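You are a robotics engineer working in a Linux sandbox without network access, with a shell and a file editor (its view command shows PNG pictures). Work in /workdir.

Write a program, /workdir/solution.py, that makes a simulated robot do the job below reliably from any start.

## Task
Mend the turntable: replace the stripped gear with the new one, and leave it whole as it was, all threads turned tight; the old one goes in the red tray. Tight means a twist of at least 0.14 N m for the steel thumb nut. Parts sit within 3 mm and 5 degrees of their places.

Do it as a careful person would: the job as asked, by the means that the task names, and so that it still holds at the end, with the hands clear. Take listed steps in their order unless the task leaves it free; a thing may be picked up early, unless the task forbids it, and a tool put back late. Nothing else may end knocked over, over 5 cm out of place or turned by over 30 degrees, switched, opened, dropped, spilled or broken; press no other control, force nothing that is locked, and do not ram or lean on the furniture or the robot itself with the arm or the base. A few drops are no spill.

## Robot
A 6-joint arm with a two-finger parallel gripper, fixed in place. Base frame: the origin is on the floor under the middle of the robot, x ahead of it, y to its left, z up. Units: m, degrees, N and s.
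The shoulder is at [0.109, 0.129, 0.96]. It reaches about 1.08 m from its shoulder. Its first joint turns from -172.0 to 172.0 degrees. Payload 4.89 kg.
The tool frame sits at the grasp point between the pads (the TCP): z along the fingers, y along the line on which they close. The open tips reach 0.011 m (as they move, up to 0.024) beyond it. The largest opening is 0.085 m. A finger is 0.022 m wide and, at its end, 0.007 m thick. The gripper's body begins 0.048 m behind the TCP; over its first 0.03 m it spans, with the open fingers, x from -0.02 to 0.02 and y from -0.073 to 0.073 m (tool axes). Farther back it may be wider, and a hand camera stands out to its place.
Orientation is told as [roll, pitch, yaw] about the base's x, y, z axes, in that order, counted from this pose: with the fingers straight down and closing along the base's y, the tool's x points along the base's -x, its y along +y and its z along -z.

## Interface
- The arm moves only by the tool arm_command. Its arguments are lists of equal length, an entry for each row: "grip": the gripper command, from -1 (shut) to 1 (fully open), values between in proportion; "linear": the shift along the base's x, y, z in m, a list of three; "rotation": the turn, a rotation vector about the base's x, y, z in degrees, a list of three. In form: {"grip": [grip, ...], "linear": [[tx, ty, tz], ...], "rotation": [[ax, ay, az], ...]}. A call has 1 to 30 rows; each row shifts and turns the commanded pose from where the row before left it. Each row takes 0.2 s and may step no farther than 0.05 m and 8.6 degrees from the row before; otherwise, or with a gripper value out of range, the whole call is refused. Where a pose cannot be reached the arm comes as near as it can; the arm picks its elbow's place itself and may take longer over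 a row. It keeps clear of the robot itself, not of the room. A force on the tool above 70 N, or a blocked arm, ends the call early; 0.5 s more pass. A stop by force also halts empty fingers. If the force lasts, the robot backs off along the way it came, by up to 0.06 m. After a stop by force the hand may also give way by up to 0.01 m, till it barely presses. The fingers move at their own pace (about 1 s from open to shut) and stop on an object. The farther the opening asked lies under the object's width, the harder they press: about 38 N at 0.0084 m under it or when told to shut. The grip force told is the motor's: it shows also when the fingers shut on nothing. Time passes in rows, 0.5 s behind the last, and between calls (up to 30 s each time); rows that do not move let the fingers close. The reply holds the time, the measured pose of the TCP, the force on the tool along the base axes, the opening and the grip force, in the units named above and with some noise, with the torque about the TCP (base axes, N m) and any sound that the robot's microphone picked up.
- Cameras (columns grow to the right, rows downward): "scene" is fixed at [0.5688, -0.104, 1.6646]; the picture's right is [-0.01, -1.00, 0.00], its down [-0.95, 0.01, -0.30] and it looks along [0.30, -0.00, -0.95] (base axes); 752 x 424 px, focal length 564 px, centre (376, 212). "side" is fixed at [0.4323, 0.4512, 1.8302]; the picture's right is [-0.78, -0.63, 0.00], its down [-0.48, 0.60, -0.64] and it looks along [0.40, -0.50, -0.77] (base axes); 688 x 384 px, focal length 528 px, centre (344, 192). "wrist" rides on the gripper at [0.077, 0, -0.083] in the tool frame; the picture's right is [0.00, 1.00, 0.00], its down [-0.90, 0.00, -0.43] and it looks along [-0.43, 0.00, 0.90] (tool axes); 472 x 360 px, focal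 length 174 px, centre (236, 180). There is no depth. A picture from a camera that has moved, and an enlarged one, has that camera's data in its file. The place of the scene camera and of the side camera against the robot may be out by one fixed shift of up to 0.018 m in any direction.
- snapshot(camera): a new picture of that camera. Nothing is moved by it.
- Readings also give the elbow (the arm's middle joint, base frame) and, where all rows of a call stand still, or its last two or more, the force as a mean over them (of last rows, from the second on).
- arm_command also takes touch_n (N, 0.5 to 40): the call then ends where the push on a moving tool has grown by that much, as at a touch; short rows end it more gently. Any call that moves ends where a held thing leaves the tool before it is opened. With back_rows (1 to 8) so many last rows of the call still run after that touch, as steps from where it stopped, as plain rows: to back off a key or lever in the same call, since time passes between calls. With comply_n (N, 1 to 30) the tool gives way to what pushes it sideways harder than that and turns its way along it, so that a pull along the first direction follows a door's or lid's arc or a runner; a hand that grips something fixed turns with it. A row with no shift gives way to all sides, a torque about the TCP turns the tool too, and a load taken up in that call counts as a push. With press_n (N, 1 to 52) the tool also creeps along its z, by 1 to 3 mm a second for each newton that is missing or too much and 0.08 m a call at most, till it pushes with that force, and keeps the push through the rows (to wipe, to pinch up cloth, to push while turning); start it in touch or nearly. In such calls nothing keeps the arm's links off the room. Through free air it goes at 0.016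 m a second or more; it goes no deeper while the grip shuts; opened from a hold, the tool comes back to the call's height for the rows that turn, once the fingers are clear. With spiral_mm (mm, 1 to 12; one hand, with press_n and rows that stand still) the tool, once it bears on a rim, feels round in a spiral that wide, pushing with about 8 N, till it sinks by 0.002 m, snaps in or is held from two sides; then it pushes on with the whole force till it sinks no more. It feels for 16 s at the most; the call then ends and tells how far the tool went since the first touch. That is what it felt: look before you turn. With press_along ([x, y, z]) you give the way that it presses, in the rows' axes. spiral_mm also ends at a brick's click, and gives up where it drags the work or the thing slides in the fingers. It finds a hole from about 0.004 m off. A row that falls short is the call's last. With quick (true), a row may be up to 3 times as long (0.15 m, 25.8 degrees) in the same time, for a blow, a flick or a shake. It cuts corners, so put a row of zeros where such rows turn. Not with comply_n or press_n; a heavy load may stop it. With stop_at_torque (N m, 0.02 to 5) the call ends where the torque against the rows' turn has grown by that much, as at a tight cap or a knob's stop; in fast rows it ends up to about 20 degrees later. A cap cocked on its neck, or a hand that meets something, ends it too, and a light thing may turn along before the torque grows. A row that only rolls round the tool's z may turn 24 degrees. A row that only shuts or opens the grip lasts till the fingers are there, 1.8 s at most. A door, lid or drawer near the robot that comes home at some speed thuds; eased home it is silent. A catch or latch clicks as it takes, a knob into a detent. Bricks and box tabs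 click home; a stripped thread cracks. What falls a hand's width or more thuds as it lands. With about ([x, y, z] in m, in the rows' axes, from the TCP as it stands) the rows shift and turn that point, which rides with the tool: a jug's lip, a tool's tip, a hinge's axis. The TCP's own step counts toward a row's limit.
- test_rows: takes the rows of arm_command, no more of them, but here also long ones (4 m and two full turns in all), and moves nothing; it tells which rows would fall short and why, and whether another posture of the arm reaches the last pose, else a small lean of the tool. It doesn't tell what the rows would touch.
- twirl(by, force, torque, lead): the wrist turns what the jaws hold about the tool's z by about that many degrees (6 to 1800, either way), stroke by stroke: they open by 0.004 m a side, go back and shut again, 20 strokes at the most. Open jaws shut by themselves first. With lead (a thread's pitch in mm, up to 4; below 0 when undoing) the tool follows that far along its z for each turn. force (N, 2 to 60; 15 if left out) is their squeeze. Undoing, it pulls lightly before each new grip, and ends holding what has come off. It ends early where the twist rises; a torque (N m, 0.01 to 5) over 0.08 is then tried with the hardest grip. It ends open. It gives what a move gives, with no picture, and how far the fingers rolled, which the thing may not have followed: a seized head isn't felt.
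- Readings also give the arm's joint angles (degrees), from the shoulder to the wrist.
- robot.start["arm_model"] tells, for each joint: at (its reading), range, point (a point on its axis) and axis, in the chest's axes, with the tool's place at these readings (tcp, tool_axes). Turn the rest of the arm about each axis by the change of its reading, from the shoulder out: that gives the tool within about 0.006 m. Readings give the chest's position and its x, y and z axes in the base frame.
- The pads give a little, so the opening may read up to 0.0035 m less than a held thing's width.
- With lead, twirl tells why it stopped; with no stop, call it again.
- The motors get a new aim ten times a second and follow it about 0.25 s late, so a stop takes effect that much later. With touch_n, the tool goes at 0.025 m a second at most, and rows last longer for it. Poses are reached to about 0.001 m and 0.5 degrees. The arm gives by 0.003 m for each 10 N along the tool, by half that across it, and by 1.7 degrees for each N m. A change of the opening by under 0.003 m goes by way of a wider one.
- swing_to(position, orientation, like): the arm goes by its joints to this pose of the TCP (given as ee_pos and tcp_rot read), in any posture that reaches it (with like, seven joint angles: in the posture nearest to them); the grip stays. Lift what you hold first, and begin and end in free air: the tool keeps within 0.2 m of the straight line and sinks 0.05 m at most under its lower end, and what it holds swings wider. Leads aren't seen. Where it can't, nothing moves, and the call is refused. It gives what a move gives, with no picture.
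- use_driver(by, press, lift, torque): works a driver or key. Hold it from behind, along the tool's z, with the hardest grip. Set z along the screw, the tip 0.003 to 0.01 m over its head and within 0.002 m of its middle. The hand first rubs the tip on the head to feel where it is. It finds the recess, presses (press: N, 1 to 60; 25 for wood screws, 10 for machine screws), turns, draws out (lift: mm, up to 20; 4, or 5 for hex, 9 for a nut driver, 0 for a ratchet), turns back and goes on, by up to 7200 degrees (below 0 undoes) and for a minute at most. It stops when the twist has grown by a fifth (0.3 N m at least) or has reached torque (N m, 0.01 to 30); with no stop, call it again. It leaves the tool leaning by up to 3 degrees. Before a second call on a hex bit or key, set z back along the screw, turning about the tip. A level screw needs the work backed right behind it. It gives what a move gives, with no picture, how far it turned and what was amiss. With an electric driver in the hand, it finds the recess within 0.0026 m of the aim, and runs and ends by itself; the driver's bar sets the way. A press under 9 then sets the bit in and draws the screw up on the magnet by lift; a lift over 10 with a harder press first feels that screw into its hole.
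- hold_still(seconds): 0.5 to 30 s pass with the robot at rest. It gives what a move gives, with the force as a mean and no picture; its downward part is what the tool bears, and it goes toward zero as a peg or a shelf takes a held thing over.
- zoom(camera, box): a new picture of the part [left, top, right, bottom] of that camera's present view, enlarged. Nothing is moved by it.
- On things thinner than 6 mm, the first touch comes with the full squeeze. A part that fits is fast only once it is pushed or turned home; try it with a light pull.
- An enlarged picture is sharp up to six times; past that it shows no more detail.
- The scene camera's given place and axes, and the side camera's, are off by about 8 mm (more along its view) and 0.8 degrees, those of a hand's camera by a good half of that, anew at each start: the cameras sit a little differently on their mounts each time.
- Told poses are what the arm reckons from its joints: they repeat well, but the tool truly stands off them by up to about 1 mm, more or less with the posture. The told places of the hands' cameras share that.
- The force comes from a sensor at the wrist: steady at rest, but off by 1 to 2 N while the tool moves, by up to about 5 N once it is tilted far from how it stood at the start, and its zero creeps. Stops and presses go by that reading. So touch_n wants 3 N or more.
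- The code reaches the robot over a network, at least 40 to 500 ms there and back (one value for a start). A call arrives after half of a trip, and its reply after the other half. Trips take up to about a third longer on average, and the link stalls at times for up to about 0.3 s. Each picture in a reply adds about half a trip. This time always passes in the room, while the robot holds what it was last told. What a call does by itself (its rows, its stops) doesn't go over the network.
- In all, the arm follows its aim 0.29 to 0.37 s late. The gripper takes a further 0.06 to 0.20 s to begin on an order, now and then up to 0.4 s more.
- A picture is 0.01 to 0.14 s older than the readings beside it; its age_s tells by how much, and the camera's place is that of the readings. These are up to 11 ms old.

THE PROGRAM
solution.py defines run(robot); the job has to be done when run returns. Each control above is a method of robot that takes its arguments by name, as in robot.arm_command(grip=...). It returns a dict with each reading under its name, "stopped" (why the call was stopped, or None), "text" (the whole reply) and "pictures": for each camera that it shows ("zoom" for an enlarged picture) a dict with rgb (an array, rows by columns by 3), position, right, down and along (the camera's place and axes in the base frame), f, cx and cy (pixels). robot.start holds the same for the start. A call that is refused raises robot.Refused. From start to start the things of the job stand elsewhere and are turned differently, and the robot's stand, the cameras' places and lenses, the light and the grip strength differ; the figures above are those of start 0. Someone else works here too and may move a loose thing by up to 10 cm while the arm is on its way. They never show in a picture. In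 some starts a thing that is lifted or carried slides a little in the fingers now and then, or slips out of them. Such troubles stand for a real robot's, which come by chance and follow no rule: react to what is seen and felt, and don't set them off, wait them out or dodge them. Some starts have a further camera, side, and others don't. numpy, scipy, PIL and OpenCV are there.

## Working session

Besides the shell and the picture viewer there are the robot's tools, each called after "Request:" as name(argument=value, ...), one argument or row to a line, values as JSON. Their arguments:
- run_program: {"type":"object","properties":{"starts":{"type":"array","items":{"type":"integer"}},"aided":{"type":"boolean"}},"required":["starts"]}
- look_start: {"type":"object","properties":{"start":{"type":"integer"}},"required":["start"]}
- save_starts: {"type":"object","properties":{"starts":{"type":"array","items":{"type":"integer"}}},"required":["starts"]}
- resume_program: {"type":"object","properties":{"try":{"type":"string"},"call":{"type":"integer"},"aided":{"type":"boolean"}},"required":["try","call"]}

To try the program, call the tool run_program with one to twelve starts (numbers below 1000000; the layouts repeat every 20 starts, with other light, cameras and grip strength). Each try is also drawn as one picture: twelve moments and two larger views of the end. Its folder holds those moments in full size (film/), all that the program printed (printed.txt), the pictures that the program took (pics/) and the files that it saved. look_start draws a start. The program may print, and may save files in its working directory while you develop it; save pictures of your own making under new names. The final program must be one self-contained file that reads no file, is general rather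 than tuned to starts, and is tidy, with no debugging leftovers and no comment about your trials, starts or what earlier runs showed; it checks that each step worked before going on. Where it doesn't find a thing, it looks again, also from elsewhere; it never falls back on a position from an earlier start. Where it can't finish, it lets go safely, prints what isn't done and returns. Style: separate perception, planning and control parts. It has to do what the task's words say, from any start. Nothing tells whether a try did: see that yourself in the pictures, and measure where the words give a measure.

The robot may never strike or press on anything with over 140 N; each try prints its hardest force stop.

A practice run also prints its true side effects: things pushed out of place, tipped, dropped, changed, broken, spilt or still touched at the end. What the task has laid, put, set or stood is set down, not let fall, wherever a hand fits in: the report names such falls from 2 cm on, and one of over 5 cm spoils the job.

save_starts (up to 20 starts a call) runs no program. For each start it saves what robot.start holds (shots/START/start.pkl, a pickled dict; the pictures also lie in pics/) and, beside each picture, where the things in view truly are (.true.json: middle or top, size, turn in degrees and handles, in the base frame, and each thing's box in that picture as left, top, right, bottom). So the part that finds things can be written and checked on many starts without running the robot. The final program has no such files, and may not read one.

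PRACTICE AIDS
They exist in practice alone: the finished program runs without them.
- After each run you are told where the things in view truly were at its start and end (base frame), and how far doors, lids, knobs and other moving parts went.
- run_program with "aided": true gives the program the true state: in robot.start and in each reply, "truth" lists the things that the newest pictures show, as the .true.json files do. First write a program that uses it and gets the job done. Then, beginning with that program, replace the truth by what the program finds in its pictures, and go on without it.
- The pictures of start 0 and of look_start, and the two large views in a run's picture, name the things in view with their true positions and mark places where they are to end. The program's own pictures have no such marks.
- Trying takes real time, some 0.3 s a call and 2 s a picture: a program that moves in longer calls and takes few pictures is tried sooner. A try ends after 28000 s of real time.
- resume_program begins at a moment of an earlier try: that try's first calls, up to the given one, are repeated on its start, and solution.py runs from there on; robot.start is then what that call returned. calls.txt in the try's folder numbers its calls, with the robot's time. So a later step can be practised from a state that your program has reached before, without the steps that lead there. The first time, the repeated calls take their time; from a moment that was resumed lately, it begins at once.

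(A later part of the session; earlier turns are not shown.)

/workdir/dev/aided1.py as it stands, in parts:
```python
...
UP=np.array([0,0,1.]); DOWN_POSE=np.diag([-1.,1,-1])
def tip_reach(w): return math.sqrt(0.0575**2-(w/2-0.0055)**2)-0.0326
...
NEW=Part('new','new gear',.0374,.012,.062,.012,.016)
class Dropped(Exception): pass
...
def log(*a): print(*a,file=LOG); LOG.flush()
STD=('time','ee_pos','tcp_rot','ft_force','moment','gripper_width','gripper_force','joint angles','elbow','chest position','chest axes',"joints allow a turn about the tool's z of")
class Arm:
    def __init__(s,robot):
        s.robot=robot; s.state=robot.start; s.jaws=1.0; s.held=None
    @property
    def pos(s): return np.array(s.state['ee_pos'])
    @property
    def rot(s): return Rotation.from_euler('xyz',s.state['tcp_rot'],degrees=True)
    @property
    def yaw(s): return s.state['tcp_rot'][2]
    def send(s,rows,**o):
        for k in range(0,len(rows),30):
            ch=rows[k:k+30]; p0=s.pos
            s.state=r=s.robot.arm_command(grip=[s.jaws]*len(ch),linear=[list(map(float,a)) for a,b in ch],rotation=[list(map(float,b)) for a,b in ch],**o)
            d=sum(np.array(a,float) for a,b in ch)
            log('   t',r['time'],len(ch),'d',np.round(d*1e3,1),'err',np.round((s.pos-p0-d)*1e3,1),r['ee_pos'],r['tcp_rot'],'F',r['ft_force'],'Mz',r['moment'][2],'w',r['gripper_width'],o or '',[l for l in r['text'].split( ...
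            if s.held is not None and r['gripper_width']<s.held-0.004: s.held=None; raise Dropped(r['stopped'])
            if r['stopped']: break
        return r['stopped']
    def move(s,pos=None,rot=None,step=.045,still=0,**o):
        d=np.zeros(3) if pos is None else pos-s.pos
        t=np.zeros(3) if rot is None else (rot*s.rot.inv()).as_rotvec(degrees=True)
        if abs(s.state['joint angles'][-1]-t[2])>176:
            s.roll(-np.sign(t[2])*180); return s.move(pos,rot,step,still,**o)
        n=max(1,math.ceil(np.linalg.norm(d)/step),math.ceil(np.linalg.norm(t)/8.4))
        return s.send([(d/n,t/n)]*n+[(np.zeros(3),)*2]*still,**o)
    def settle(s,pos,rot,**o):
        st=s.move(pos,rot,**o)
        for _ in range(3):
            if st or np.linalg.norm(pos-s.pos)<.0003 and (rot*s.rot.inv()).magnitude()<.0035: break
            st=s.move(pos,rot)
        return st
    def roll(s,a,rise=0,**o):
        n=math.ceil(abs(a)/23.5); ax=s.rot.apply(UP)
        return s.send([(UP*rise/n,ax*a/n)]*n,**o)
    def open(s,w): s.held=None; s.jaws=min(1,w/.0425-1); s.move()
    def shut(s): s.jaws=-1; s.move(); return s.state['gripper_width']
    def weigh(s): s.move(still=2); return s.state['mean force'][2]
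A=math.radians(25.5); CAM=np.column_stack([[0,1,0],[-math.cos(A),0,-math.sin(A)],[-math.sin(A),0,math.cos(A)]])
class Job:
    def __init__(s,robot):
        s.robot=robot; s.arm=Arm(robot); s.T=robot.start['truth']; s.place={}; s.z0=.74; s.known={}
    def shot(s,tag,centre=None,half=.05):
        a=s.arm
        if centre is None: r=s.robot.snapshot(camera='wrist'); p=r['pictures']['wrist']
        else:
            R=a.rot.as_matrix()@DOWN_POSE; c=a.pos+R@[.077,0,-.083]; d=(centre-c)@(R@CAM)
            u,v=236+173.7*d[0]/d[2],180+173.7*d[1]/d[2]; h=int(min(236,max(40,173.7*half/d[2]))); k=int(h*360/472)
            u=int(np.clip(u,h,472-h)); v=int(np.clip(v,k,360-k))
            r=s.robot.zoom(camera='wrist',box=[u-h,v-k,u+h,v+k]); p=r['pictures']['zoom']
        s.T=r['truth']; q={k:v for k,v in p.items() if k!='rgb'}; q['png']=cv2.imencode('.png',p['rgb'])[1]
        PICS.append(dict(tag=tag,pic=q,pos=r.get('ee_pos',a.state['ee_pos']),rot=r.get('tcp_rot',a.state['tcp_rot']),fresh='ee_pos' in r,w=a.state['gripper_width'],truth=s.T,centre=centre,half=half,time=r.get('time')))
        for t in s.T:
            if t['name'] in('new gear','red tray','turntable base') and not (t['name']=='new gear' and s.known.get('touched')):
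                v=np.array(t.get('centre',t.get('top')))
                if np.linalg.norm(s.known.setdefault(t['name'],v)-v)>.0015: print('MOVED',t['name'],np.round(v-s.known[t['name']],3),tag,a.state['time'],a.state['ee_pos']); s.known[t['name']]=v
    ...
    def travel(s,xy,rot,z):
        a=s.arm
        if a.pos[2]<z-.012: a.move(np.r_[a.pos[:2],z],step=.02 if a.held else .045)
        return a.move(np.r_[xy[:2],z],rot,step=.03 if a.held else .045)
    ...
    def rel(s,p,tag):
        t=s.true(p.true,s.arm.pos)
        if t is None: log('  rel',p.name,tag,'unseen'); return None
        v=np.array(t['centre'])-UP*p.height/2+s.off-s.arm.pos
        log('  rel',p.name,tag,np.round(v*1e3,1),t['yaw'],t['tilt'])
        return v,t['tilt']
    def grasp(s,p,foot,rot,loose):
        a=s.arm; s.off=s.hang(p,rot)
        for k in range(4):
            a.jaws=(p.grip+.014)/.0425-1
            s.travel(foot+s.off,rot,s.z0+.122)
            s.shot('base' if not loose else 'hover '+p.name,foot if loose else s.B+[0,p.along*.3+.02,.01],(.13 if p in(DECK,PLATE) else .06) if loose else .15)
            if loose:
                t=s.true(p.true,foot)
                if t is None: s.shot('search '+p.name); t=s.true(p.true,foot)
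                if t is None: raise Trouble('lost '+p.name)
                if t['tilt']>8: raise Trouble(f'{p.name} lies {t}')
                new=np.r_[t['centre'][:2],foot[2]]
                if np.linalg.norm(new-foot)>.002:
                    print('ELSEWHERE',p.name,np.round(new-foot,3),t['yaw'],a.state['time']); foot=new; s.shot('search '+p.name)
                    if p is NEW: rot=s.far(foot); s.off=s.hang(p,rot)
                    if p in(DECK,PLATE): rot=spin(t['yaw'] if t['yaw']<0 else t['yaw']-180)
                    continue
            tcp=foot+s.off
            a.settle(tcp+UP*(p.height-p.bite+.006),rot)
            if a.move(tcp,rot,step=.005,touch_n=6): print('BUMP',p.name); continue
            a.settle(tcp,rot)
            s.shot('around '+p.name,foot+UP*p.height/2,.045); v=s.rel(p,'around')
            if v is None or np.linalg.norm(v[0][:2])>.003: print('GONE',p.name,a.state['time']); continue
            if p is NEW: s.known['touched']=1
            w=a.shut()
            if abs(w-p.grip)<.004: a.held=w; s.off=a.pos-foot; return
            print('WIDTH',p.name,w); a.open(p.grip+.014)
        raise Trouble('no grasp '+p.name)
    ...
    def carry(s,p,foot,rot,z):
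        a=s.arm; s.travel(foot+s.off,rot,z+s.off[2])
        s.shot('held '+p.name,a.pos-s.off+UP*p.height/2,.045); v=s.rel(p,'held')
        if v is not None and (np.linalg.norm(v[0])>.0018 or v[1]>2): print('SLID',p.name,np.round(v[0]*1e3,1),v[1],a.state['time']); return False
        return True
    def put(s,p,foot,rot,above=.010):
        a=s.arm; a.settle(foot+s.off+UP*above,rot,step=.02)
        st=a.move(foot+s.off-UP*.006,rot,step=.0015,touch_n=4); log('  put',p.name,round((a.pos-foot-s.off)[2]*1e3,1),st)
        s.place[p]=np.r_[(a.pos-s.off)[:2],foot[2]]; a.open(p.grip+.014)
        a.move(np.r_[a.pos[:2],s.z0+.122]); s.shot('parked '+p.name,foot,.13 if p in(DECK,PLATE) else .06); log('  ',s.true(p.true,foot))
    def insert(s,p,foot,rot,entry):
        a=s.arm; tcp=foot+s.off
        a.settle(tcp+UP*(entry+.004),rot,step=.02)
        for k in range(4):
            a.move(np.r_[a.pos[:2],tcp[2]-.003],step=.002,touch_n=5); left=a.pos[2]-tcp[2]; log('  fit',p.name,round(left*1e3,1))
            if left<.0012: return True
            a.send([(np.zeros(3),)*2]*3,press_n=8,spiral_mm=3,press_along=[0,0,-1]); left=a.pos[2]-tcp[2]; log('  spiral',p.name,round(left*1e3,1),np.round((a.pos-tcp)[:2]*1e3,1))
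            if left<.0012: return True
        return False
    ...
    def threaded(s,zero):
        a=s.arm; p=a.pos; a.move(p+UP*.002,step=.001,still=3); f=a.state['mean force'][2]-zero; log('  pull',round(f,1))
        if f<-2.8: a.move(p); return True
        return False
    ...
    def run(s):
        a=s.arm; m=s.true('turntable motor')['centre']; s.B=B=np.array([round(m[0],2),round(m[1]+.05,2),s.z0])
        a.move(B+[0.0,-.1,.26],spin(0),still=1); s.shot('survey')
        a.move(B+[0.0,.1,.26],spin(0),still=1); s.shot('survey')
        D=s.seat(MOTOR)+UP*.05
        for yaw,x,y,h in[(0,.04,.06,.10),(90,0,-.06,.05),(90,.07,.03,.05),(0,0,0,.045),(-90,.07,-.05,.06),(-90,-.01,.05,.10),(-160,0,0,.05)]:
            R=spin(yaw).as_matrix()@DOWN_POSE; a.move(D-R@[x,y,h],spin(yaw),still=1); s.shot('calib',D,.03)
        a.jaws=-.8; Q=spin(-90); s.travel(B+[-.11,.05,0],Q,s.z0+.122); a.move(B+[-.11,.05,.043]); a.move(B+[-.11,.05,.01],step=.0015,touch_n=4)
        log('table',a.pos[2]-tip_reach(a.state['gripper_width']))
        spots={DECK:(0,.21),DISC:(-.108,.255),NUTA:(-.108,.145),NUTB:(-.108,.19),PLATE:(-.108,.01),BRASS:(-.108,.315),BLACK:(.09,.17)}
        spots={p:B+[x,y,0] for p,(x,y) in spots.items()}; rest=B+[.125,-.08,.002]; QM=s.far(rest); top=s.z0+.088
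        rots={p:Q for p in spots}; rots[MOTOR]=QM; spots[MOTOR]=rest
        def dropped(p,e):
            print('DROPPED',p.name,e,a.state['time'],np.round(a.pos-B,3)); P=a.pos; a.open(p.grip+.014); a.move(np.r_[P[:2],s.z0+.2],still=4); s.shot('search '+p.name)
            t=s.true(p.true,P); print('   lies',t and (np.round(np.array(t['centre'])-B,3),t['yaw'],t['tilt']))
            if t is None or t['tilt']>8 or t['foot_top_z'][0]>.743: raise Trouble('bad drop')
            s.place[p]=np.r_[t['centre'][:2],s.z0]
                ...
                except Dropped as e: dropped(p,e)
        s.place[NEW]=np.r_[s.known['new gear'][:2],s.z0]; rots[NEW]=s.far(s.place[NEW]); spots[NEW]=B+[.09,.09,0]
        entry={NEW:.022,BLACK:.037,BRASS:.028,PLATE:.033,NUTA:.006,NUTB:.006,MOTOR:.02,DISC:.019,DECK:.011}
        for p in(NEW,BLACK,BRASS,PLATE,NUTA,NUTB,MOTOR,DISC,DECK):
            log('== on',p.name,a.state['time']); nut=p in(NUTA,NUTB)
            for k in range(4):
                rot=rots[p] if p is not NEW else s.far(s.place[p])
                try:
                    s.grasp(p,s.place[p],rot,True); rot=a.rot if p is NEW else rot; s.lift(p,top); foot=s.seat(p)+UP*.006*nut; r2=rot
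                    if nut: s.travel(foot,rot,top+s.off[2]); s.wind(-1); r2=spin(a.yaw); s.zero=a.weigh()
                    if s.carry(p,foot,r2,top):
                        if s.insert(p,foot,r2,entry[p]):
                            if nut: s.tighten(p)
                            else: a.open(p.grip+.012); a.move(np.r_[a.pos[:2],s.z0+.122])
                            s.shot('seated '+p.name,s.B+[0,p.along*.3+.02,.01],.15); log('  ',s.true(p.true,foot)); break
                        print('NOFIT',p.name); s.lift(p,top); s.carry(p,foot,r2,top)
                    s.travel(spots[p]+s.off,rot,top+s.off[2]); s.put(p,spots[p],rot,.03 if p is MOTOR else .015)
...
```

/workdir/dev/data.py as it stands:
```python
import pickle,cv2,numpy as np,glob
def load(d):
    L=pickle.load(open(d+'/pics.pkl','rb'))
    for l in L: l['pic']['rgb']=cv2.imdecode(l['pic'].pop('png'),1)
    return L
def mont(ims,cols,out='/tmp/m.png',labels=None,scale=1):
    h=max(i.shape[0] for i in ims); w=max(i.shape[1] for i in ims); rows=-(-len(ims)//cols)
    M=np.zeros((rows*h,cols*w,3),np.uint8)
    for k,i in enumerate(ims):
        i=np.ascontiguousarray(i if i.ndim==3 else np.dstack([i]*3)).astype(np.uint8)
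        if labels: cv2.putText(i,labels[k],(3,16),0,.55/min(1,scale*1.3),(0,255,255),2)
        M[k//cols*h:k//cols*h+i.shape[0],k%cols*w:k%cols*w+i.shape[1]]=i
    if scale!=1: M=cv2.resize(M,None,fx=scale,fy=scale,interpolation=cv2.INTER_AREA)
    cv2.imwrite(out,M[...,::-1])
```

```bash
cd /workdir
python3 - <<'E'
s=open('/workdir/dev/aided1.py').read()
a=s.index('class Arm:'); b=s.index('A=math.radians')
arm='''class Arm:
    def __init__(s,robot):
        s.robot=robot; s.state=robot.start; s.jaws=1.0; s.held=None; s.anchor()
    def anchor(s): s.aim,s.aim_rot,s.n=s.pos,s.rot,1
    @property
    def pos(s): return np.array(s.state['ee_pos'])
    @property
    def rot(s): return Rotation.from_euler('xyz',s.state['tcp_rot'],degrees=True)
    @property
    def yaw(s): return s.aim_rot.as_euler('xyz',degrees=True)[2]
    def send(s,shift,turn,n,still=0,free=True,**o):
        f=np.arange(n+1)[:,None]/n
        lin=np.r_[np.diff(np.round(f*shift,4),axis=0),np.zeros((still,3))].round(4); rot=np.r_[np.diff(np.round(f*turn,1),axis=0),np.zeros((still,3))].round(1)
        for k in range(0,len(lin),30):
            L,R=lin[k:k+30],rot[k:k+30]; p0=s.aim
            s.state=r=s.robot.arm_command(grip=[s.jaws]*len(L),linear=L.tolist(),rotation=R.tolist(),**o)
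            s.aim=p0+L.sum(0)
            for t in R: s.aim_rot=Rotation.from_rotvec(t,degrees=True)*s.aim_rot
            er=(s.rot*s.aim_rot.inv()).as_rotvec(degrees=True); e=s.pos-s.aim
            log('   t',r['time'],len(L),'d',np.round(L.sum(0)*1e3,1),'err',np.round(e*1e3,1),np.round(er,1),r['ee_pos'],r['tcp_rot'],'F',r['ft_force'],'Mz',r['moment'][2],'w',r['gripper_width'],o or '',[l for l in r['text'].split('\\n') if l.split(':')[0] not in STD] or '')
            if r['stopped'] and 'touch_n' in o and not R.any():
                u=shift/np.linalg.norm(shift); s.aim=s.aim+u*(e@u); s.n=min(s.n,2)
            elif r['stopped'] or 'press_n' in o or np.linalg.norm(e)>.005: s.anchor()
            elif free and np.linalg.norm(L.sum(0))>.008:
                s.n=min(s.n+1,4); s.aim=s.aim+e/s.n; s.aim_rot=Rotation.from_rotvec(er/s.n,degrees=True)*s.aim_rot
            if s.held is not None and r['gripper_width']<s.held-0.004: s.held=None; raise Dropped(r['stopped'])
            if r['stopped']: break
        return r['stopped']
    def move(s,pos=None,rot=None,step=.045,still=0,**o):
        d=np.zeros(3) if pos is None else pos-s.aim
        t=np.zeros(3) if rot is None else (rot*s.aim_rot.inv()).as_rotvec(degrees=True)
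        if abs(s.state['joint angles'][-1]-t[2])>176:
            s.roll(-np.sign(t[2])*180); return s.move(pos,rot,step,still,**o)
        n=max(1,math.ceil(np.linalg.norm(d)/step),math.ceil(np.linalg.norm(t)/8.3))
        return s.send(d,t,n,still,**o)
    settle=move
    def roll(s,a,rise=0,**o): return s.send(UP*rise,UP*a,max(1,math.ceil(abs(a)/23.5)),**o)
    def open(s,w): s.held=None; s.jaws=min(1,w/.0425-1); s.move()
    def shut(s): s.jaws=-1; s.move(); return s.state['gripper_width']
    def weigh(s): s.move(still=2); return s.state['mean force'][2]
'''
s=s[:a]+arm+s[b:]
s=s.replace("a.pos[:2]","a.aim[:2]").replace("a.settle(tcp,rot)\n","pass\n")
s=s.replace("if t['name'] in('new gear','red tray','turntable base') and","if t['name'] in('new gear','red tray','turntable base','wooden motor rest') and ('top' in t)==(t['name']=='red tray') and")
s=s.replace("a.move(tcp,rot,step=.005,touch_n=6)","a.move(tcp,step=.005,touch_n=6)").replace("a.move(foot+s.off-UP*.006,rot,step","a.move(foot+s.off-UP*.006,step")
s=s.replace("a.send([(np.zeros(3),)*2]*3,press_n=8","a.move(still=2,press_n=8").replace("            if left<.0012: return True\n        return False","            if left<.0012: a.move(np.r_[tcp[:2],a.aim[2]],rot); return True\n        return False")
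s=s.replace("p=a.pos; a.move(p+UP*.002,step=.001,still=3)","p=a.aim; a.move(p+UP*.0025,step=.001,still=3)").replace("if f<-2.8","if f<-2.5")
s=s.replace("            if r['stopped']: break\n        a.jaws=(p.grip+.012)/.0425-1; a.move(a.pos+UP*.045)","            a.anchor()\n            if r['stopped']: break\n        a.jaws=(p.grip+.012)/.0425-1; a.move(a.pos+UP*.045)")
s=s.replace("a.move(B+[-.11,.05,.01],step=.0015,touch_n=4)\n        log('table',a.pos[2]-tip_reach(a.state['gripper_width']))","a.move(B+[-.11,.05,.01],step=.0015,touch_n=4)\n        B[2]=s.z0=a.pos[2]-tip_reach(a.state['gripper_width']); log('table',s.z0)")
s=s.replace("rot=a.rot if p is NEW","rot=a.aim_rot if p is NEW").replace("s.off=a.pos-foot; return","s.off=np.r_[s.off[:2],a.pos[2]-foot[2]]; return")
s=s.replace("centre=centre,half=half,","centre=centre,half=half,z0=s.z0,off=getattr(s,'off',None),")
s=s.replace("v=np.array(t['centre'])-UP*p.height/2+s.off-s.arm.pos","v=np.array(t['centre'])-UP*(p.height/2+.74-s.z0)+s.off-s.arm.pos").replace("np.linalg.norm(v[0])>.0018 or v[1]>2","np.linalg.norm(v[0])>.0023 or v[1]>2")
s=s.replace("t['foot_top_z'][0]>.743","t['foot_top_z'][0]>.7435")
open('/workdir/dev/aided1.py','w').write(s); open('/workdir/solution.py','w').write(s)
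E
python3 -c "import ast;ast.parse(open('/workdir/solution.py').read())"
```

```text
(no output)
```

Request:
run_program(
  starts=[40,21,42,23,24,25,26,27,28,34,36,38],
  aided=true,
)

```text
start 40: the program ran to its end; ended at 720 s after 417 calls; force stops 0; side effects: none; picture: runs/013_start40/film.png
truly, at the start (base frame, m): new gear middle [0.962, -0.294, 0.771], turned 49.0 degrees; black step gear middle [0.84, -0.077, 0.766], turned -90.0 degrees; aluminium bearing plate middle [0.84, -0.081, 0.786], turned -90.0 degrees; turntable motor middle [0.84, -0.13, 0.796], turned -90.0 degrees; blue index disc middle [0.84, -0.043, 0.8], turned -90.0 degrees; turntable deck middle [0.84, -0.043, 0.811], turned -90.0 degrees; steel thumb nut middle [0.84, 0.012, 0.795], turned -90.0 degrees; steel thumb nut middle [0.84, -0.173, 0.795], turned -90.0 degrees; stripped gear middle [0.84, -0.043, 0.783], turned -90.0 degrees; red tray top [0.819, -0.284, 0.744], turned 171.0 degrees
truly, at the end (base frame, m): new gear middle [0.84, -0.043, 0.783], turned 49.0 degrees; black step gear middle [0.84, -0.077, 0.766], turned -91.0 degrees; brass step gear middle [0.84, -0.106, 0.771], turned -91.0 degrees; aluminium bearing plate middle [0.84, -0.08, 0.786], turned -90.0 degrees; turntable motor middle [0.84, -0.13, 0.796], turned -90.0 degrees; blue index disc middle [0.84, -0.043, 0.8], turned -90.0 degrees; turntable deck middle [0.84, -0.043, 0.811], turned -90.0 degrees; steel thumb nut middle [0.84, 0.012, 0.795], turned 79.0 degrees; steel thumb nut middle [0.84, -0.173, 0.795], turned 82.0 degrees; stripped gear middle [0.819, -0.284, 0.775], turned -90.0 degrees; red tray top [0.819, -0.284, 0.744], turned 171.0 degrees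; turntable base middle [0.84, -0.08, 0.77], turned -90.0 degrees; wooden motor rest middle [0.965, -0.16, 0.75], turned -90.0 degrees; red tray middle [0.819, -0.284, 0.755], turned 171.0 degrees; turntable leaflet middle [1.107, -0.024, 0.873], turned -90.0 degrees; black switch cap middle [0.91, 0.225, 0.748], turned -90.0 degrees
done 719.7

start 21: the program ran to its end; ended at 734 s after 426 calls; force stops 0; side effects: none; picture: runs/013_start21/film.png
truly, at the start (base frame, m): new gear middle [0.808, -0.049, 0.771], turned 31.0 degrees; black step gear middle [0.69, -0.077, 0.766], turned -90.0 degrees; brass step gear middle [0.69, -0.106, 0.771], turned -90.0 degrees; aluminium bearing plate middle [0.69, -0.081, 0.786], turned -90.0 degrees; turntable motor middle [0.69, -0.13, 0.796], turned -90.0 degrees; blue index disc middle [0.69, -0.043, 0.8], turned -90.0 degrees; turntable deck middle [0.69, -0.043, 0.811], turned -90.0 degrees; steel thumb nut middle [0.69, 0.012, 0.795], turned -90.0 degrees; steel thumb nut middle [0.69, -0.173, 0.795], turned -90.0 degrees; stripped gear middle [0.69, -0.043, 0.783], turned -90.0 degrees; red tray top [0.645, -0.305, 0.744], turned -90.0 degrees; turntable base middle [0.69, -0.08, 0.77], turned -90.0 degrees; wooden motor rest middle [0.815, -0.16, 0.75], turned -90.0 degrees; red tray middle [0.645, -0.305, 0.755], turned -90.0 degrees; turntable leaflet middle [0.983, -0.131, 0.873], turned -89.0 degrees; black switch cap middle [0.76, 0.225, 0.748], turned -90.0 degrees
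truly, at the end (base frame, m): new gear middle [0.69, -0.043, 0.783], turned 31.0 degrees; black step gear middle [0.69, -0.077, 0.766], turned -91.0 degrees; brass step gear middle [0.69, -0.106, 0.771], turned -90.0 degrees; aluminium bearing plate middle [0.69, -0.08, 0.786], turned -90.0 degrees; turntable motor middle [0.69, -0.13, 0.796], turned -90.0 degrees; blue index disc middle [0.69, -0.043, 0.8], turned -90.0 degrees; turntable deck middle [0.69, -0.043, 0.811], turned -90.0 degrees; steel thumb nut middle [0.69, 0.012, 0.795], turned 78.0 degrees; steel thumb nut middle [0.69, -0.173, 0.795], turned 40.0 degrees; stripped gear middle [0.645, -0.306, 0.775], turned -90.0 degrees; red tray top [0.645, -0.305, 0.744], turned -90.0 degrees; turntable base middle [0.69, -0.08, 0.77], turned -90.0 degrees; wooden motor rest middle [0.815, -0.16, 0.75], turned -90.0 degrees; red tray middle [0.645, -0.305, 0.755], turned -90.0 degrees; turntable leaflet middle [0.983, -0.131, 0.873], turned -89.0 degrees; black switch cap middle [0.76, 0.225, 0.748], turned -90.0 degrees
GONE nutB 559.1
ELSEWHERE nutB [-0.057 -0.073  0.   ] -171.0 561.5
done 733.9

start 42: the program ran to its end; ended at 714 s after 417 calls; force stops 0; side effects: none; picture: runs/013_start42/film.png
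truly, at the start (base frame, m): new gear middle [0.912, -0.289, 0.771], turned 52.0 degrees; black step gear middle [0.84, -0.027, 0.766], turned -90.0 degrees; brass step gear middle [0.84, -0.056, 0.771], turned -90.0 degrees; aluminium bearing plate middle [0.84, -0.031, 0.786], turned -90.0 degrees; turntable motor middle [0.84, -0.08, 0.796], turned -90.0 degrees; blue index disc middle [0.84, 0.007, 0.8], turned -90.0 degrees; turntable deck middle [0.84, 0.007, 0.811], turned -90.0 degrees; steel thumb nut middle [0.84, 0.062, 0.795], turned -90.0 degrees; steel thumb nut middle [0.84, -0.123, 0.795], turned -90.0 degrees; stripped gear middle [0.84, 0.007, 0.783], turned -90.0 degrees; red tray top [0.795, -0.255, 0.744], turned -90.0 degrees; purple tank wagon middle [0.703, -0.46, 0.756], turned -93.0 degrees
truly, at the end (base frame, m): new gear middle [0.84, 0.007, 0.783], turned 52.0 degrees; black step gear middle [0.84, -0.026, 0.766], turned -89.0 degrees; brass step gear middle [0.84, -0.056, 0.771], turned -90.0 degrees; aluminium bearing plate middle [0.84, -0.031, 0.786], turned -90.0 degrees; turntable motor middle [0.841, -0.08, 0.796], turned -90.0 degrees; blue index disc middle [0.84, 0.007, 0.8], turned -91.0 degrees; turntable deck middle [0.84, 0.007, 0.811], turned -90.0 degrees; steel thumb nut middle [0.84, 0.062, 0.795], turned 80.0 degrees; steel thumb nut middle [0.84, -0.123, 0.795], turned 78.0 degrees; stripped gear middle [0.795, -0.255, 0.775], turned -90.0 degrees; red tray top [0.795, -0.255, 0.744], turned -90.0 degrees; turntable base middle [0.84, -0.03, 0.77], turned -90.0 degrees; wooden motor rest middle [0.965, -0.11, 0.75], turned -90.0 degrees; red tray middle [0.795, -0.255, 0.755], turned -90.0 degrees; turntable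 leaflet middle [1.125, -0.009, 0.873], turned -91.0 degrees; black switch cap middle [0.91, 0.275, 0.748], turned -90.0 degrees
SLID nutA [-0.1 -0.8 -3.1] 0 173.0
done 713.6

start 23: the program ran to its end; ended at 873 s after 420 calls; force stops 0; side effects: none; picture: runs/013_start23/film.png
truly, at the start (base frame, m): new gear middle [0.849, -0.203, 0.771], turned -58.0 degrees; black step gear middle [0.74, -0.027, 0.766], turned -90.0 degrees; brass step gear middle [0.74, -0.056, 0.771], turned -90.0 degrees; aluminium bearing plate middle [0.74, -0.031, 0.786], turned -90.0 degrees; turntable motor middle [0.74, -0.08, 0.796], turned -90.0 degrees; blue index disc middle [0.74, 0.007, 0.8], turned -90.0 degrees; turntable deck middle [0.74, 0.007, 0.811], turned -90.0 degrees; steel thumb nut middle [0.74, -0.123, 0.795], turned -90.0 degrees; stripped gear middle [0.74, 0.007, 0.783], turned -90.0 degrees; red tray top [0.695, -0.255, 0.744], turned -90.0 degrees; turntable base middle [0.74, -0.03, 0.77], turned -90.0 degrees; red tray middle [0.695, -0.255, 0.755], turned -90.0 degrees; black switch cap middle [0.81, 0.275, 0.748], turned -90.0 degrees; wooden motor rest middle [0.865, -0.11, 0.75], turned -90.0 degrees
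truly, at the end (base frame, m): new gear middle [0.74, 0.007, 0.783], turned -53.0 degrees; black step gear middle [0.74, -0.027, 0.766], turned -90.0 degrees; brass step gear middle [0.74, -0.056, 0.771], turned -82.0 degrees; aluminium bearing plate middle [0.74, -0.031, 0.786], turned -90.0 degrees; turntable motor middle [0.74, -0.08, 0.796], turned -90.0 degrees; blue index disc middle [0.74, 0.007, 0.8], turned -90.0 degrees; turntable deck middle [0.74, 0.007, 0.811], turned -90.0 degrees; steel thumb nut middle [0.741, -0.123, 0.795], turned 85.0 degrees; stripped gear middle [0.695, -0.255, 0.775], turned -90.0 degrees; red tray top [0.695, -0.255, 0.744], turned -90.0 degrees; turntable base middle [0.74, -0.03, 0.77], turned -90.0 degrees; wooden motor rest middle [0.865, -0.11, 0.75], turned -90.0 degrees; red tray middle [0.695, -0.255, 0.755], turned -90.0 degrees; turntable leaflet middle [1.029, -0.001, 0.873], turned -88.0 degrees; black switch cap middle [0.81, 0.275, 0.748], turned -90.0 degrees; black switch cap middle [0.87, 0.275, 0.748], turned -90.0 degrees
MOVED new gear [-0.056 -0.04   0.   ] hover new 437.2 [0.8489, -0.2031, 0.8616]
ELSEWHERE new [-0.056 -0.04   0.   ] -53.0 437.2
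done 872.1

start 24: the program ran to its end; ended at 908 s after 443 calls; force stops 0; side effects: none; picture: runs/013_start24/film.png
truly, at the start (base frame, m): new gear middle [0.839, -0.238, 0.771], turned 166.0 degrees; black step gear middle [0.74, -0.077, 0.766], turned -90.0 degrees; brass step gear middle [0.74, -0.106, 0.771], turned -90.0 degrees; aluminium bearing plate middle [0.74, -0.081, 0.786], turned -90.0 degrees; turntable motor middle [0.74, -0.13, 0.796], turned -90.0 degrees; blue index disc middle [0.74, -0.043, 0.8], turned -90.0 degrees; turntable deck middle [0.74, -0.043, 0.811], turned -90.0 degrees; steel thumb nut middle [0.74, -0.173, 0.795], turned -90.0 degrees; stripped gear middle [0.74, -0.043, 0.783], turned -90.0 degrees; red tray top [0.695, -0.305, 0.744], turned -90.0 degrees; buffer stop tile middle [0.705, 0.377, 0.751], turned 2.0 degrees; mirrored points tile middle [0.63, 0.502, 0.751], turned -93.0 degrees; curve tile middle [0.788, 0.294, 0.751], turned -94.0 degrees
truly, at the end (base frame, m): new gear middle [0.74, -0.042, 0.783], turned 169.0 degrees; black step gear middle [0.74, -0.077, 0.766], turned -100.0 degrees; brass step gear middle [0.74, -0.105, 0.771], turned -78.0 degrees; aluminium bearing plate middle [0.74, -0.08, 0.786], turned -89.0 degrees; turntable motor middle [0.74, -0.129, 0.796], turned -90.0 degrees; blue index disc middle [0.74, -0.043, 0.8], turned -89.0 degrees; turntable deck middle [0.74, -0.043, 0.811], turned -89.0 degrees; steel thumb nut middle [0.74, -0.173, 0.795], turned 88.0 degrees; stripped gear middle [0.696, -0.306, 0.775], turned -90.0 degrees; red tray top [0.695, -0.305, 0.744], turned -90.0 degrees; turntable base middle [0.74, -0.08, 0.77],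 turned -90.0 degrees; wooden motor rest middle [0.865, -0.159, 0.75], turned -90.0 degrees; red tray middle [0.695, -0.305, 0.755], turned -90.0 degrees; turntable leaflet middle [1.005, -0.074, 0.873], turned -89.0 degrees; black switch cap middle [0.81, 0.225, 0.748], turned -90.0 degrees; black switch cap middle [0.87, 0.225, 0.748], turned -90.0 degrees
DROPPED brass None 366.2 [-0.108  0.315  0.051]
   lies (array([-0.109,  0.309,  0.01 ]), -78.0, 0)
ELSEWHERE motor [0.    0.002 0.   ] -90.0 831.4
done 907.5

start 25: the program ran to its end; ended at 847 s after 421 calls; force stops 0; side effects: none; picture: runs/013_start25/film.png
truly, at the start (base frame, m): new gear middle [0.914, -0.247, 0.771], turned -18.0 degrees; black step gear middle [0.84, 0.023, 0.766], turned -90.0 degrees; brass step gear middle [0.84, -0.006, 0.771], turned -90.0 degrees; aluminium bearing plate middle [0.84, 0.019, 0.786], turned -90.0 degrees; turntable motor middle [0.84, -0.03, 0.796], turned -90.0 degrees; blue index disc middle [0.84, 0.057, 0.8], turned -90.0 degrees; turntable deck middle [0.84, 0.057, 0.811], turned -90.0 degrees; steel thumb nut middle [0.84, 0.112, 0.795], turned -90.0 degrees; steel thumb nut middle [0.84, -0.073, 0.795], turned -90.0 degrees; stripped gear middle [0.84, 0.057, 0.783], turned -90.0 degrees; red tray top [0.795, -0.205, 0.744], turned -90.0 degrees; purple tank wagon middle [0.703, -0.41, 0.756], turned -93.0 degrees; white goods wagon middle [0.703, -0.467, 0.756], turned -88.0 degrees; blue coal wagon middle [0.703, -0.524, 0.751], turned -90.0 degrees; brown railcar middle [0.755, -0.352, 0.756], turned -89.0 degrees; yellow tank wagon middle [0.703, -0.581, 0.756], turned -92.0 degrees
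truly, at the end (base frame, m): new gear middle [0.839, 0.057, 0.783], turned -18.0 degrees; black step gear middle [0.84, 0.023, 0.766], turned -90.0 degrees; brass step gear middle [0.839, -0.006, 0.771], turned -90.0 degrees; aluminium bearing plate middle [0.839, 0.02, 0.786], turned -90.0 degrees; turntable motor middle [0.839, -0.03, 0.796], turned -90.0 degrees; blue index disc middle [0.84, 0.057, 0.8], turned -91.0 degrees; turntable deck middle [0.839, 0.057, 0.811], turned -90.0 degrees; steel thumb nut middle [0.84, 0.112, 0.795], turned 83.0 degrees; steel thumb nut middle [0.839, -0.073, 0.795], turned 80.0 degrees; stripped gear middle [0.795, -0.205, 0.775], turned -90.0 degrees; red tray top [0.795, -0.205, 0.744], turned -90.0 degrees; turntable base middle [0.839, 0.02, 0.77], turned -90.0 degrees; wooden motor rest middle [0.965, -0.06, 0.75], turned -90.0 degrees; red tray middle [0.795, -0.205, 0.755], turned -90.0 degrees; turntable leaflet middle [1.12, -0.022, 0.873], turned -86.0 degrees; black switch cap middle [0.91, 0.325, 0.748], turned -90.0 degrees
done 846.8

start 26: the program ran to its end; ended at 851 s after 426 calls; force stops 0; side effects: none; picture: runs/013_start26/film.png
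truly, at the start (base frame, m): new gear middle [0.88, -0.333, 0.771], turned -141.0 degrees; black step gear middle [0.79, -0.077, 0.766], turned -90.0 degrees; brass step gear middle [0.79, -0.106, 0.771], turned -90.0 degrees; aluminium bearing plate middle [0.79, -0.081, 0.786], turned -90.0 degrees; turntable motor middle [0.79, -0.13, 0.796], turned -90.0 degrees; blue index disc middle [0.79, -0.043, 0.8], turned -90.0 degrees; turntable deck middle [0.79, -0.043, 0.811], turned -90.0 degrees; steel thumb nut middle [0.79, -0.173, 0.795], turned -90.0 degrees; stripped gear middle [0.79, -0.043, 0.783], turned -90.0 degrees; red tray top [0.745, -0.305, 0.744], turned -90.0 degrees
truly, at the end (base frame, m): new gear middle [0.79, -0.043, 0.783], turned -142.0 degrees; black step gear middle [0.79, -0.077, 0.766], turned -89.0 degrees; brass step gear middle [0.79, -0.106, 0.771], turned -89.0 degrees; aluminium bearing plate middle [0.791, -0.08, 0.786], turned -90.0 degrees; turntable motor middle [0.791, -0.13, 0.796], turned -90.0 degrees; blue index disc middle [0.79, -0.043, 0.8], turned -90.0 degrees; turntable deck middle [0.79, -0.043, 0.811], turned -90.0 degrees; steel thumb nut middle [0.79, -0.173, 0.795], turned 84.0 degrees; stripped gear middle [0.746, -0.306, 0.775], turned -90.0 degrees; red tray top [0.745, -0.305, 0.744], turned -90.0 degrees; turntable base middle [0.79, -0.08, 0.77], turned -90.0 degrees; wooden motor rest middle [0.915, -0.16, 0.75], turned -90.0 degrees; red tray middle [0.745, -0.305, 0.755], turned -90.0 degrees; turntable leaflet middle [1.078, -0.118, 0.873], turned -91.0 degrees; black switch cap middle [0.86, 0.225, 0.748], turned -90.0 degrees; black switch cap middle [0.92, 0.225, 0.748], turned -90.0 degrees
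GONE black 448.3
ELSEWHERE black [-0.002 -0.088  0.   ] -90.0 451.3
done 850.1

start 27: the program ran to its end; ended at 785 s after 417 calls; force stops 0; side effects: none; picture: runs/013_start27/film.png
truly, at the start (base frame, m): new gear middle [0.945, -0.199, 0.771], turned -34.0 degrees; black step gear middle [0.84, 0.023, 0.766], turned -90.0 degrees; brass step gear middle [0.84, -0.006, 0.771], turned -90.0 degrees; aluminium bearing plate middle [0.84, 0.019, 0.786], turned -90.0 degrees; turntable motor middle [0.84, -0.03, 0.796], turned -90.0 degrees; blue index disc middle [0.84, 0.057, 0.8], turned -90.0 degrees; turntable deck middle [0.84, 0.057, 0.811], turned -90.0 degrees; steel thumb nut middle [0.84, 0.112, 0.795], turned -90.0 degrees; steel thumb nut middle [0.84, -0.073, 0.795], turned -90.0 degrees; stripped gear middle [0.84, 0.057, 0.783], turned -90.0 degrees; red tray top [0.795, -0.205, 0.744], turned -90.0 degrees; red tray middle [0.795, -0.205, 0.755], turned -90.0 degrees; turntable base middle [0.84, 0.02, 0.77], turned -90.0 degrees
truly, at the end (base frame, m): new gear middle [0.84, 0.057, 0.783], turned -34.0 degrees; black step gear middle [0.841, 0.023, 0.766], turned -90.0 degrees; brass step gear middle [0.84, -0.006, 0.771], turned -90.0 degrees; aluminium bearing plate middle [0.84, 0.02, 0.786], turned -90.0 degrees; turntable motor middle [0.84, -0.03, 0.796], turned -89.0 degrees; blue index disc middle [0.84, 0.057, 0.8], turned -90.0 degrees; turntable deck middle [0.84, 0.057, 0.811], turned -90.0 degrees; steel thumb nut middle [0.84, 0.112, 0.795], turned 83.0 degrees; steel thumb nut middle [0.84, -0.073, 0.795], turned 81.0 degrees; stripped gear middle [0.795, -0.204, 0.775], turned -90.0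 degrees; red tray top [0.795, -0.205, 0.744], turned -90.0 degrees; turntable base middle [0.84, 0.02, 0.77], turned -90.0 degrees; wooden motor rest middle [0.965, -0.06, 0.75], turned -90.0 degrees; red tray middle [0.795, -0.205, 0.755], turned -90.0 degrees; turntable leaflet middle [1.12, 0.006, 0.873], turned -92.0 degrees; black switch cap middle [0.91, 0.325, 0.748], turned -90.0 degrees
done 784.9

start 28: the program ran to its end; ended at 337 s after 218 calls; force stops 0; side effects: none; picture: runs/013_start28/film.png
truly, at the start (base frame, m): new gear middle [0.907, -0.378, 0.771], turned 100.0 degrees; black step gear middle [0.79, -0.127, 0.766], turned -90.0 degrees; brass step gear middle [0.79, -0.156, 0.771], turned -90.0 degrees; aluminium bearing plate middle [0.79, -0.131, 0.786], turned -90.0 degrees; turntable motor middle [0.79, -0.18, 0.796], turned -90.0 degrees; blue index disc middle [0.79, -0.093, 0.8], turned -90.0 degrees; turntable deck middle [0.79, -0.093, 0.811], turned -90.0 degrees; steel thumb nut middle [0.79, -0.223, 0.795], turned -90.0 degrees; stripped gear middle [0.79, -0.093, 0.783], turned -90.0 degrees; red tray top [0.745, -0.355, 0.744], turned -90.0 degrees; red tray middle [0.745, -0.355, 0.755], turned -90.0 degrees; purple tank wagon middle [0.653, -0.56, 0.756], turned -93.0 degrees; brown railcar middle [0.705, -0.502, 0.756], turned -89.0 degrees; white goods wagon middle [0.653, -0.617, 0.756], turned -88.0 degrees; green coal wagon middle [0.747, -0.56, 0.751], turned -87.0 degrees; blue coal wagon middle [0.653, -0.674, 0.751], turned -90.0 degrees
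truly, at the end (base frame, m): new gear middle [0.907, -0.378, 0.771], turned 100.0 degrees; black step gear middle [0.88, 0.039, 0.754], turned -90.0 degrees; brass step gear middle [0.682, 0.184, 0.75], turned -90.0 degrees; aluminium bearing plate middle [0.682, -0.12, 0.744], turned -90.0 degrees; turntable motor middle [0.915, -0.21, 0.767], turned -90.0 degrees; blue index disc middle [0.682, 0.125, 0.744], turned -90.0 degrees; turntable deck middle [0.789, 0.079, 0.747], turned -90.0 degrees; steel thumb nut middle [0.681, 0.016, 0.745], turned -143.0 degrees; steel thumb nut middle [0.682, 0.061, 0.745], turned -129.0 degrees; stripped gear middle [0.756, -0.153, 0.781], turned -80.0 degrees; red tray top [0.745, -0.355, 0.744], turned -90.0 degrees; red tray middle [0.745, -0.355, 0.755], turned -90.0 degrees; turntable base middle [0.79, -0.13, 0.77], turned -90.0 degrees; wooden motor rest middle [0.915, -0.21, 0.75], turned -90.0 degrees; brown railcar middle [0.705, -0.502, 0.756], turned -89.0 degrees; green coal wagon middle [0.747, -0.56, 0.751], turned -87.0 degrees
DROPPED old stopped in row 8: the held thing left the tool; the commanded pose is now the measured one 333.7 [-0.03  -0.134  0.129]
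   lies (array([-0.034, -0.023,  0.041]), -80.0, 0)
TROUBLE bad drop

start 34: the program ran to its end; ended at 814 s after 417 calls; force stops 0; side effects: none; picture: runs/013_start34/film.png
truly, at the start (base frame, m): new gear middle [0.97, -0.036, 0.771], turned 5.0 degrees; black step gear middle [0.84, -0.077, 0.766], turned -90.0 degrees; brass step gear middle [0.84, -0.106, 0.771], turned -90.0 degrees; aluminium bearing plate middle [0.84, -0.081, 0.786], turned -90.0 degrees; turntable motor middle [0.84, -0.13, 0.796], turned -90.0 degrees; blue index disc middle [0.84, -0.043, 0.8], turned -90.0 degrees; turntable deck middle [0.84, -0.043, 0.811], turned -90.0 degrees; steel thumb nut middle [0.84, 0.012, 0.795], turned -90.0 degrees; steel thumb nut middle [0.84, -0.173, 0.795], turned -90.0 degrees; stripped gear middle [0.84, -0.043, 0.783], turned -90.0 degrees; red tray top [0.811, -0.286, 0.744], turned -121.0 degrees; mirrored points tile middle [0.73, 0.502, 0.751], turned -93.0 degrees; buffer stop tile middle [0.805, 0.377, 0.751], turned 2.0 degrees
truly, at the end (base frame, m): new gear middle [0.84, -0.043, 0.783], turned 5.0 degrees; black step gear middle [0.84, -0.077, 0.766], turned -91.0 degrees; brass step gear middle [0.84, -0.106, 0.771], turned -91.0 degrees; aluminium bearing plate middle [0.84, -0.081, 0.786], turned -90.0 degrees; turntable motor middle [0.84, -0.13, 0.796], turned -90.0 degrees; blue index disc middle [0.84, -0.043, 0.8], turned -89.0 degrees; turntable deck middle [0.84, -0.043, 0.811], turned -90.0 degrees; steel thumb nut middle [0.84, 0.012, 0.795], turned 77.0 degrees; steel thumb nut middle [0.84, -0.173, 0.795], turned 82.0 degrees; stripped gear middle [0.811, -0.286, 0.775],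 turned -90.0 degrees; red tray top [0.811, -0.286, 0.744], turned -121.0 degrees; turntable base middle [0.84, -0.08, 0.77], turned -90.0 degrees; wooden motor rest middle [0.965, -0.16, 0.75], turned -90.0 degrees; red tray middle [0.811, -0.286, 0.755], turned -121.0 degrees; turntable leaflet middle [1.133, -0.062, 0.873], turned -90.0 degrees; black switch cap middle [0.91, 0.225, 0.748], turned -90.0 degrees
done 813.7

start 36: the program ran to its end; ended at 41 s after 32 calls; force stops 0; side effects: none; picture: runs/013_start36/film.png
truly, at the start (base frame, m): new gear middle [0.811, -0.178, 0.771], turned 64.0 degrees; black step gear middle [0.69, 0.023, 0.766], turned -90.0 degrees; brass step gear middle [0.69, -0.006, 0.771], turned -90.0 degrees; aluminium bearing plate middle [0.69, 0.019, 0.786], turned -90.0 degrees; turntable motor middle [0.69, -0.03, 0.796], turned -90.0 degrees; blue index disc middle [0.69, 0.057, 0.8], turned -90.0 degrees; turntable deck middle [0.69, 0.057, 0.811], turned -90.0 degrees; steel thumb nut middle [0.69, -0.073, 0.795], turned -90.0 degrees; stripped gear middle [0.69, 0.057, 0.783], turned -90.0 degrees; red tray top [0.646, -0.165, 0.744], turned -177.0 degrees; red tray middle [0.646, -0.165, 0.755], turned -177.0 degrees; turntable base middle [0.69, 0.02, 0.77], turned -90.0 degrees; brown railcar middle [0.605, -0.352, 0.756], turned -89.0 degrees; wooden motor rest middle [0.815, -0.06, 0.75], turned -90.0 degrees; purple tank wagon middle [0.553, -0.41, 0.756], turned -93.0 degrees; green coal wagon middle [0.647, -0.41, 0.751], turned -87.0 degrees
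truly, at the end (base frame, m): new gear middle [0.811, -0.178, 0.771], turned 64.0 degrees; brass step gear middle [0.69, -0.006, 0.771], turned -90.0 degrees; aluminium bearing plate middle [0.69, 0.019, 0.786], turned -90.0 degrees; turntable motor middle [0.69, -0.03, 0.796], turned -90.0 degrees; blue index disc middle [0.69, 0.057, 0.8], turned -90.0 degrees; turntable deck middle [0.69, 0.057, 0.811], turned -90.0 degrees; steel thumb nut middle [0.69, -0.073, 0.795], turned -90.0 degrees; stripped gear middle [0.69, 0.057, 0.783], turned -90.0 degrees; red tray top [0.646, -0.165, 0.744], turned -177.0 degrees; turntable base middle [0.69, 0.02, 0.77], turned -90.0 degrees; wooden motor rest middle [0.815, -0.06, 0.75], turned -90.0 degrees; red tray middle [0.646, -0.165, 0.755], turned -177.0 degrees; turntable leaflet middle [0.977, 0.039, 0.873], turned -89.0 degrees; black switch cap middle [0.76, 0.325, 0.748], turned -90.0 degrees; black switch cap middle [0.82, 0.325, 0.748], turned -90.0 degrees; curve tile middle [0.738, 0.394, 0.751], turned -94.0 degrees
DROPPED deck None 37.1 [0.    0.038 0.113]
   lies (array([0.   , 0.037, 0.072]), -90.0, 0)
TROUBLE bad drop

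start 38: the program ran to its end; ended at 773 s after 444 calls; force stops 0; side effects: none; picture: runs/013_start38/film.png
truly, at the start (base frame, m): new gear middle [0.916, -0.31, 0.771], turned -82.0 degrees; black step gear middle [0.84, -0.077, 0.766], turned -90.0 degrees; brass step gear middle [0.84, -0.106, 0.771], turned -90.0 degrees; aluminium bearing plate middle [0.84, -0.081, 0.786], turned -90.0 degrees; turntable motor middle [0.84, -0.13, 0.796], turned -90.0 degrees; blue index disc middle [0.84, -0.043, 0.8], turned -90.0 degrees; turntable deck middle [0.84, -0.043, 0.811], turned -90.0 degrees; steel thumb nut middle [0.84, -0.173, 0.795], turned -90.0 degrees; stripped gear middle [0.84, -0.043, 0.783], turned -90.0 degrees; red tray top [0.795, -0.305, 0.744], turned -90.0 degrees
truly, at the end (base frame, m): new gear middle [0.841, -0.042, 0.783], turned -77.0 degrees; black step gear middle [0.841, -0.076, 0.766], turned -91.0 degrees; brass step gear middle [0.84, -0.105, 0.771], turned -90.0 degrees; aluminium bearing plate middle [0.841, -0.08, 0.786], turned -91.0 degrees; turntable motor middle [0.841, -0.129, 0.796], turned -90.0 degrees; blue index disc middle [0.841, -0.042, 0.8], turned -90.0 degrees; turntable deck middle [0.841, -0.042, 0.811], turned -90.0 degrees; steel thumb nut middle [0.84, -0.172, 0.795], turned 86.0 degrees; stripped gear middle [0.795, -0.305, 0.775], turned -90.0 degrees; red tray top [0.795, -0.305, 0.744], turned -90.0 degrees; turntable base middle [0.84, -0.079, 0.77], turned -90.0 degrees; wooden motor rest middle [0.965, -0.16, 0.75], turned -90.0 degrees; red tray middle [0.795, -0.305, 0.755], turned -90.0 degrees; turntable leaflet middle [1.109, -0.12, 0.873], turned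 -88.0 degrees; black switch cap middle [0.91, 0.225, 0.748], turned -90.0 degrees; black switch cap middle [0.97, 0.225, 0.748], turned -90.0 degrees
SLID new [  0.4  -0.3 -14.6] 1 367.1
done 773.0
```

```bash
cd /workdir
grep -h "fit \|spiral " runs/013_*/log.txt | awk '{k=$2; if($1=="fit"){n[k]++; if($3>1.2)b[k]++} else {s[k]++; if($3>1.2)f[k]++}} END{for(k in n) print k,n[k],"stuck",b[k]+0,"spiral fails",f[k]+0}'; grep -h "^table" runs/013_*/log.txt | cut -c7-13 | tr '\n' ' '; grep -h "pull" runs/013_*/log.txt | awk '{printf "%s ",$2}'; grep -h twirl runs/013_*/log.txt | sed 's/.*fingers rolled: \([0-9.]*\).*stopped/\1/' | cut -c1-5 | tr '\n' ' '
python3 - <<'E'
import sys; sys.path.insert(0,'dev')
from data import *
np.set_printoptions(precision=2,suppress=True,linewidth=150)
a=np.radians(25.5); RM=np.column_stack([[0,1,0],[-np.cos(a),0,-np.sin(a)],[-np.sin(a),0,np.cos(a)]])
print()
for s in (40,21,24,38):
    L=load(f'runs/013_start{s}')
    o=np.array([l['pic']['position']-l['pos']-np.column_stack([l['pic'][k] for k in('right','down','along')])@RM.T@[.077,0,-.083] for l in L])*1e3
    print(s,len(L),o.mean(0),o.std(0),np.abs(o-o.mean(0)).max(0))
L=load('runs/013_start40')
S=[l for l in L if l['tag'].startswith('hover') or l['tag'] in('rest','tray')]+[l for l in L if l['tag']=='seated new']
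mont([l['pic']['rgb'] for l in S],4,labels=[l['tag'] for l in S])
E
```

```text
nutA 10 stuck 2 spiral fails 0
nutB 10 stuck 1 spiral fails 0
new 10 stuck 2 spiral fails 0
motor 10 stuck 2 spiral fails 0
plate 10 stuck 1 spiral fails 0
deck 10 stuck 1 spiral fails 0
disc 10 stuck 0 spiral fails 0
black 10 stuck 1 spiral fails 0
brass 10 stuck 3 spiral fails 0
0.73950 0.73961 0.74011 0.74020 0.73922 0.73892 0.73971 0.73931 0.73921 0.73941 0.73930 0.73952 -0.6 0.0 -7.7 -7.1 -0.5 0.1 -7.5 -7.7 -0.3 -1.1 -5.7 -5.6 -0.5 -0.4 -6.8 -6.7 -0.5 0.2 -7.6 -6.7 -0.5 -0.5 -6.5 -6.2 -1.8 -1.2 -0.9 -0.4 -5.3 -6.6 -0.8 0.1 -3.6 -5.3 -1.0 -0.4 -4.5 -4.6 -0.7 -0.5 -5.6 -7.7 152.0 153.0 154.0 154.0 152.0 152.0 149.0 149.0 153.0 153.0 154.0 149.0 153.0 159.0 153.0 153.0 153.0 159.0 154.0 154.0 
40 83 [ 1.32  0.04 -0.02] [0.2  0.2  0.22] [0.6  0.58 0.62]
21 87 [-1.02 -0.55  0.05] [0.17 0.19 0.18] [0.48 0.82 0.59]
24 89 [-0.1  -1.01  0.06] [0.2  0.24 0.26] [0.48 0.89 0.93]
38 87 [ 0.39 -1.11 -0.09] [0.17 0.18 0.22] [0.43 0.44 0.63]
```

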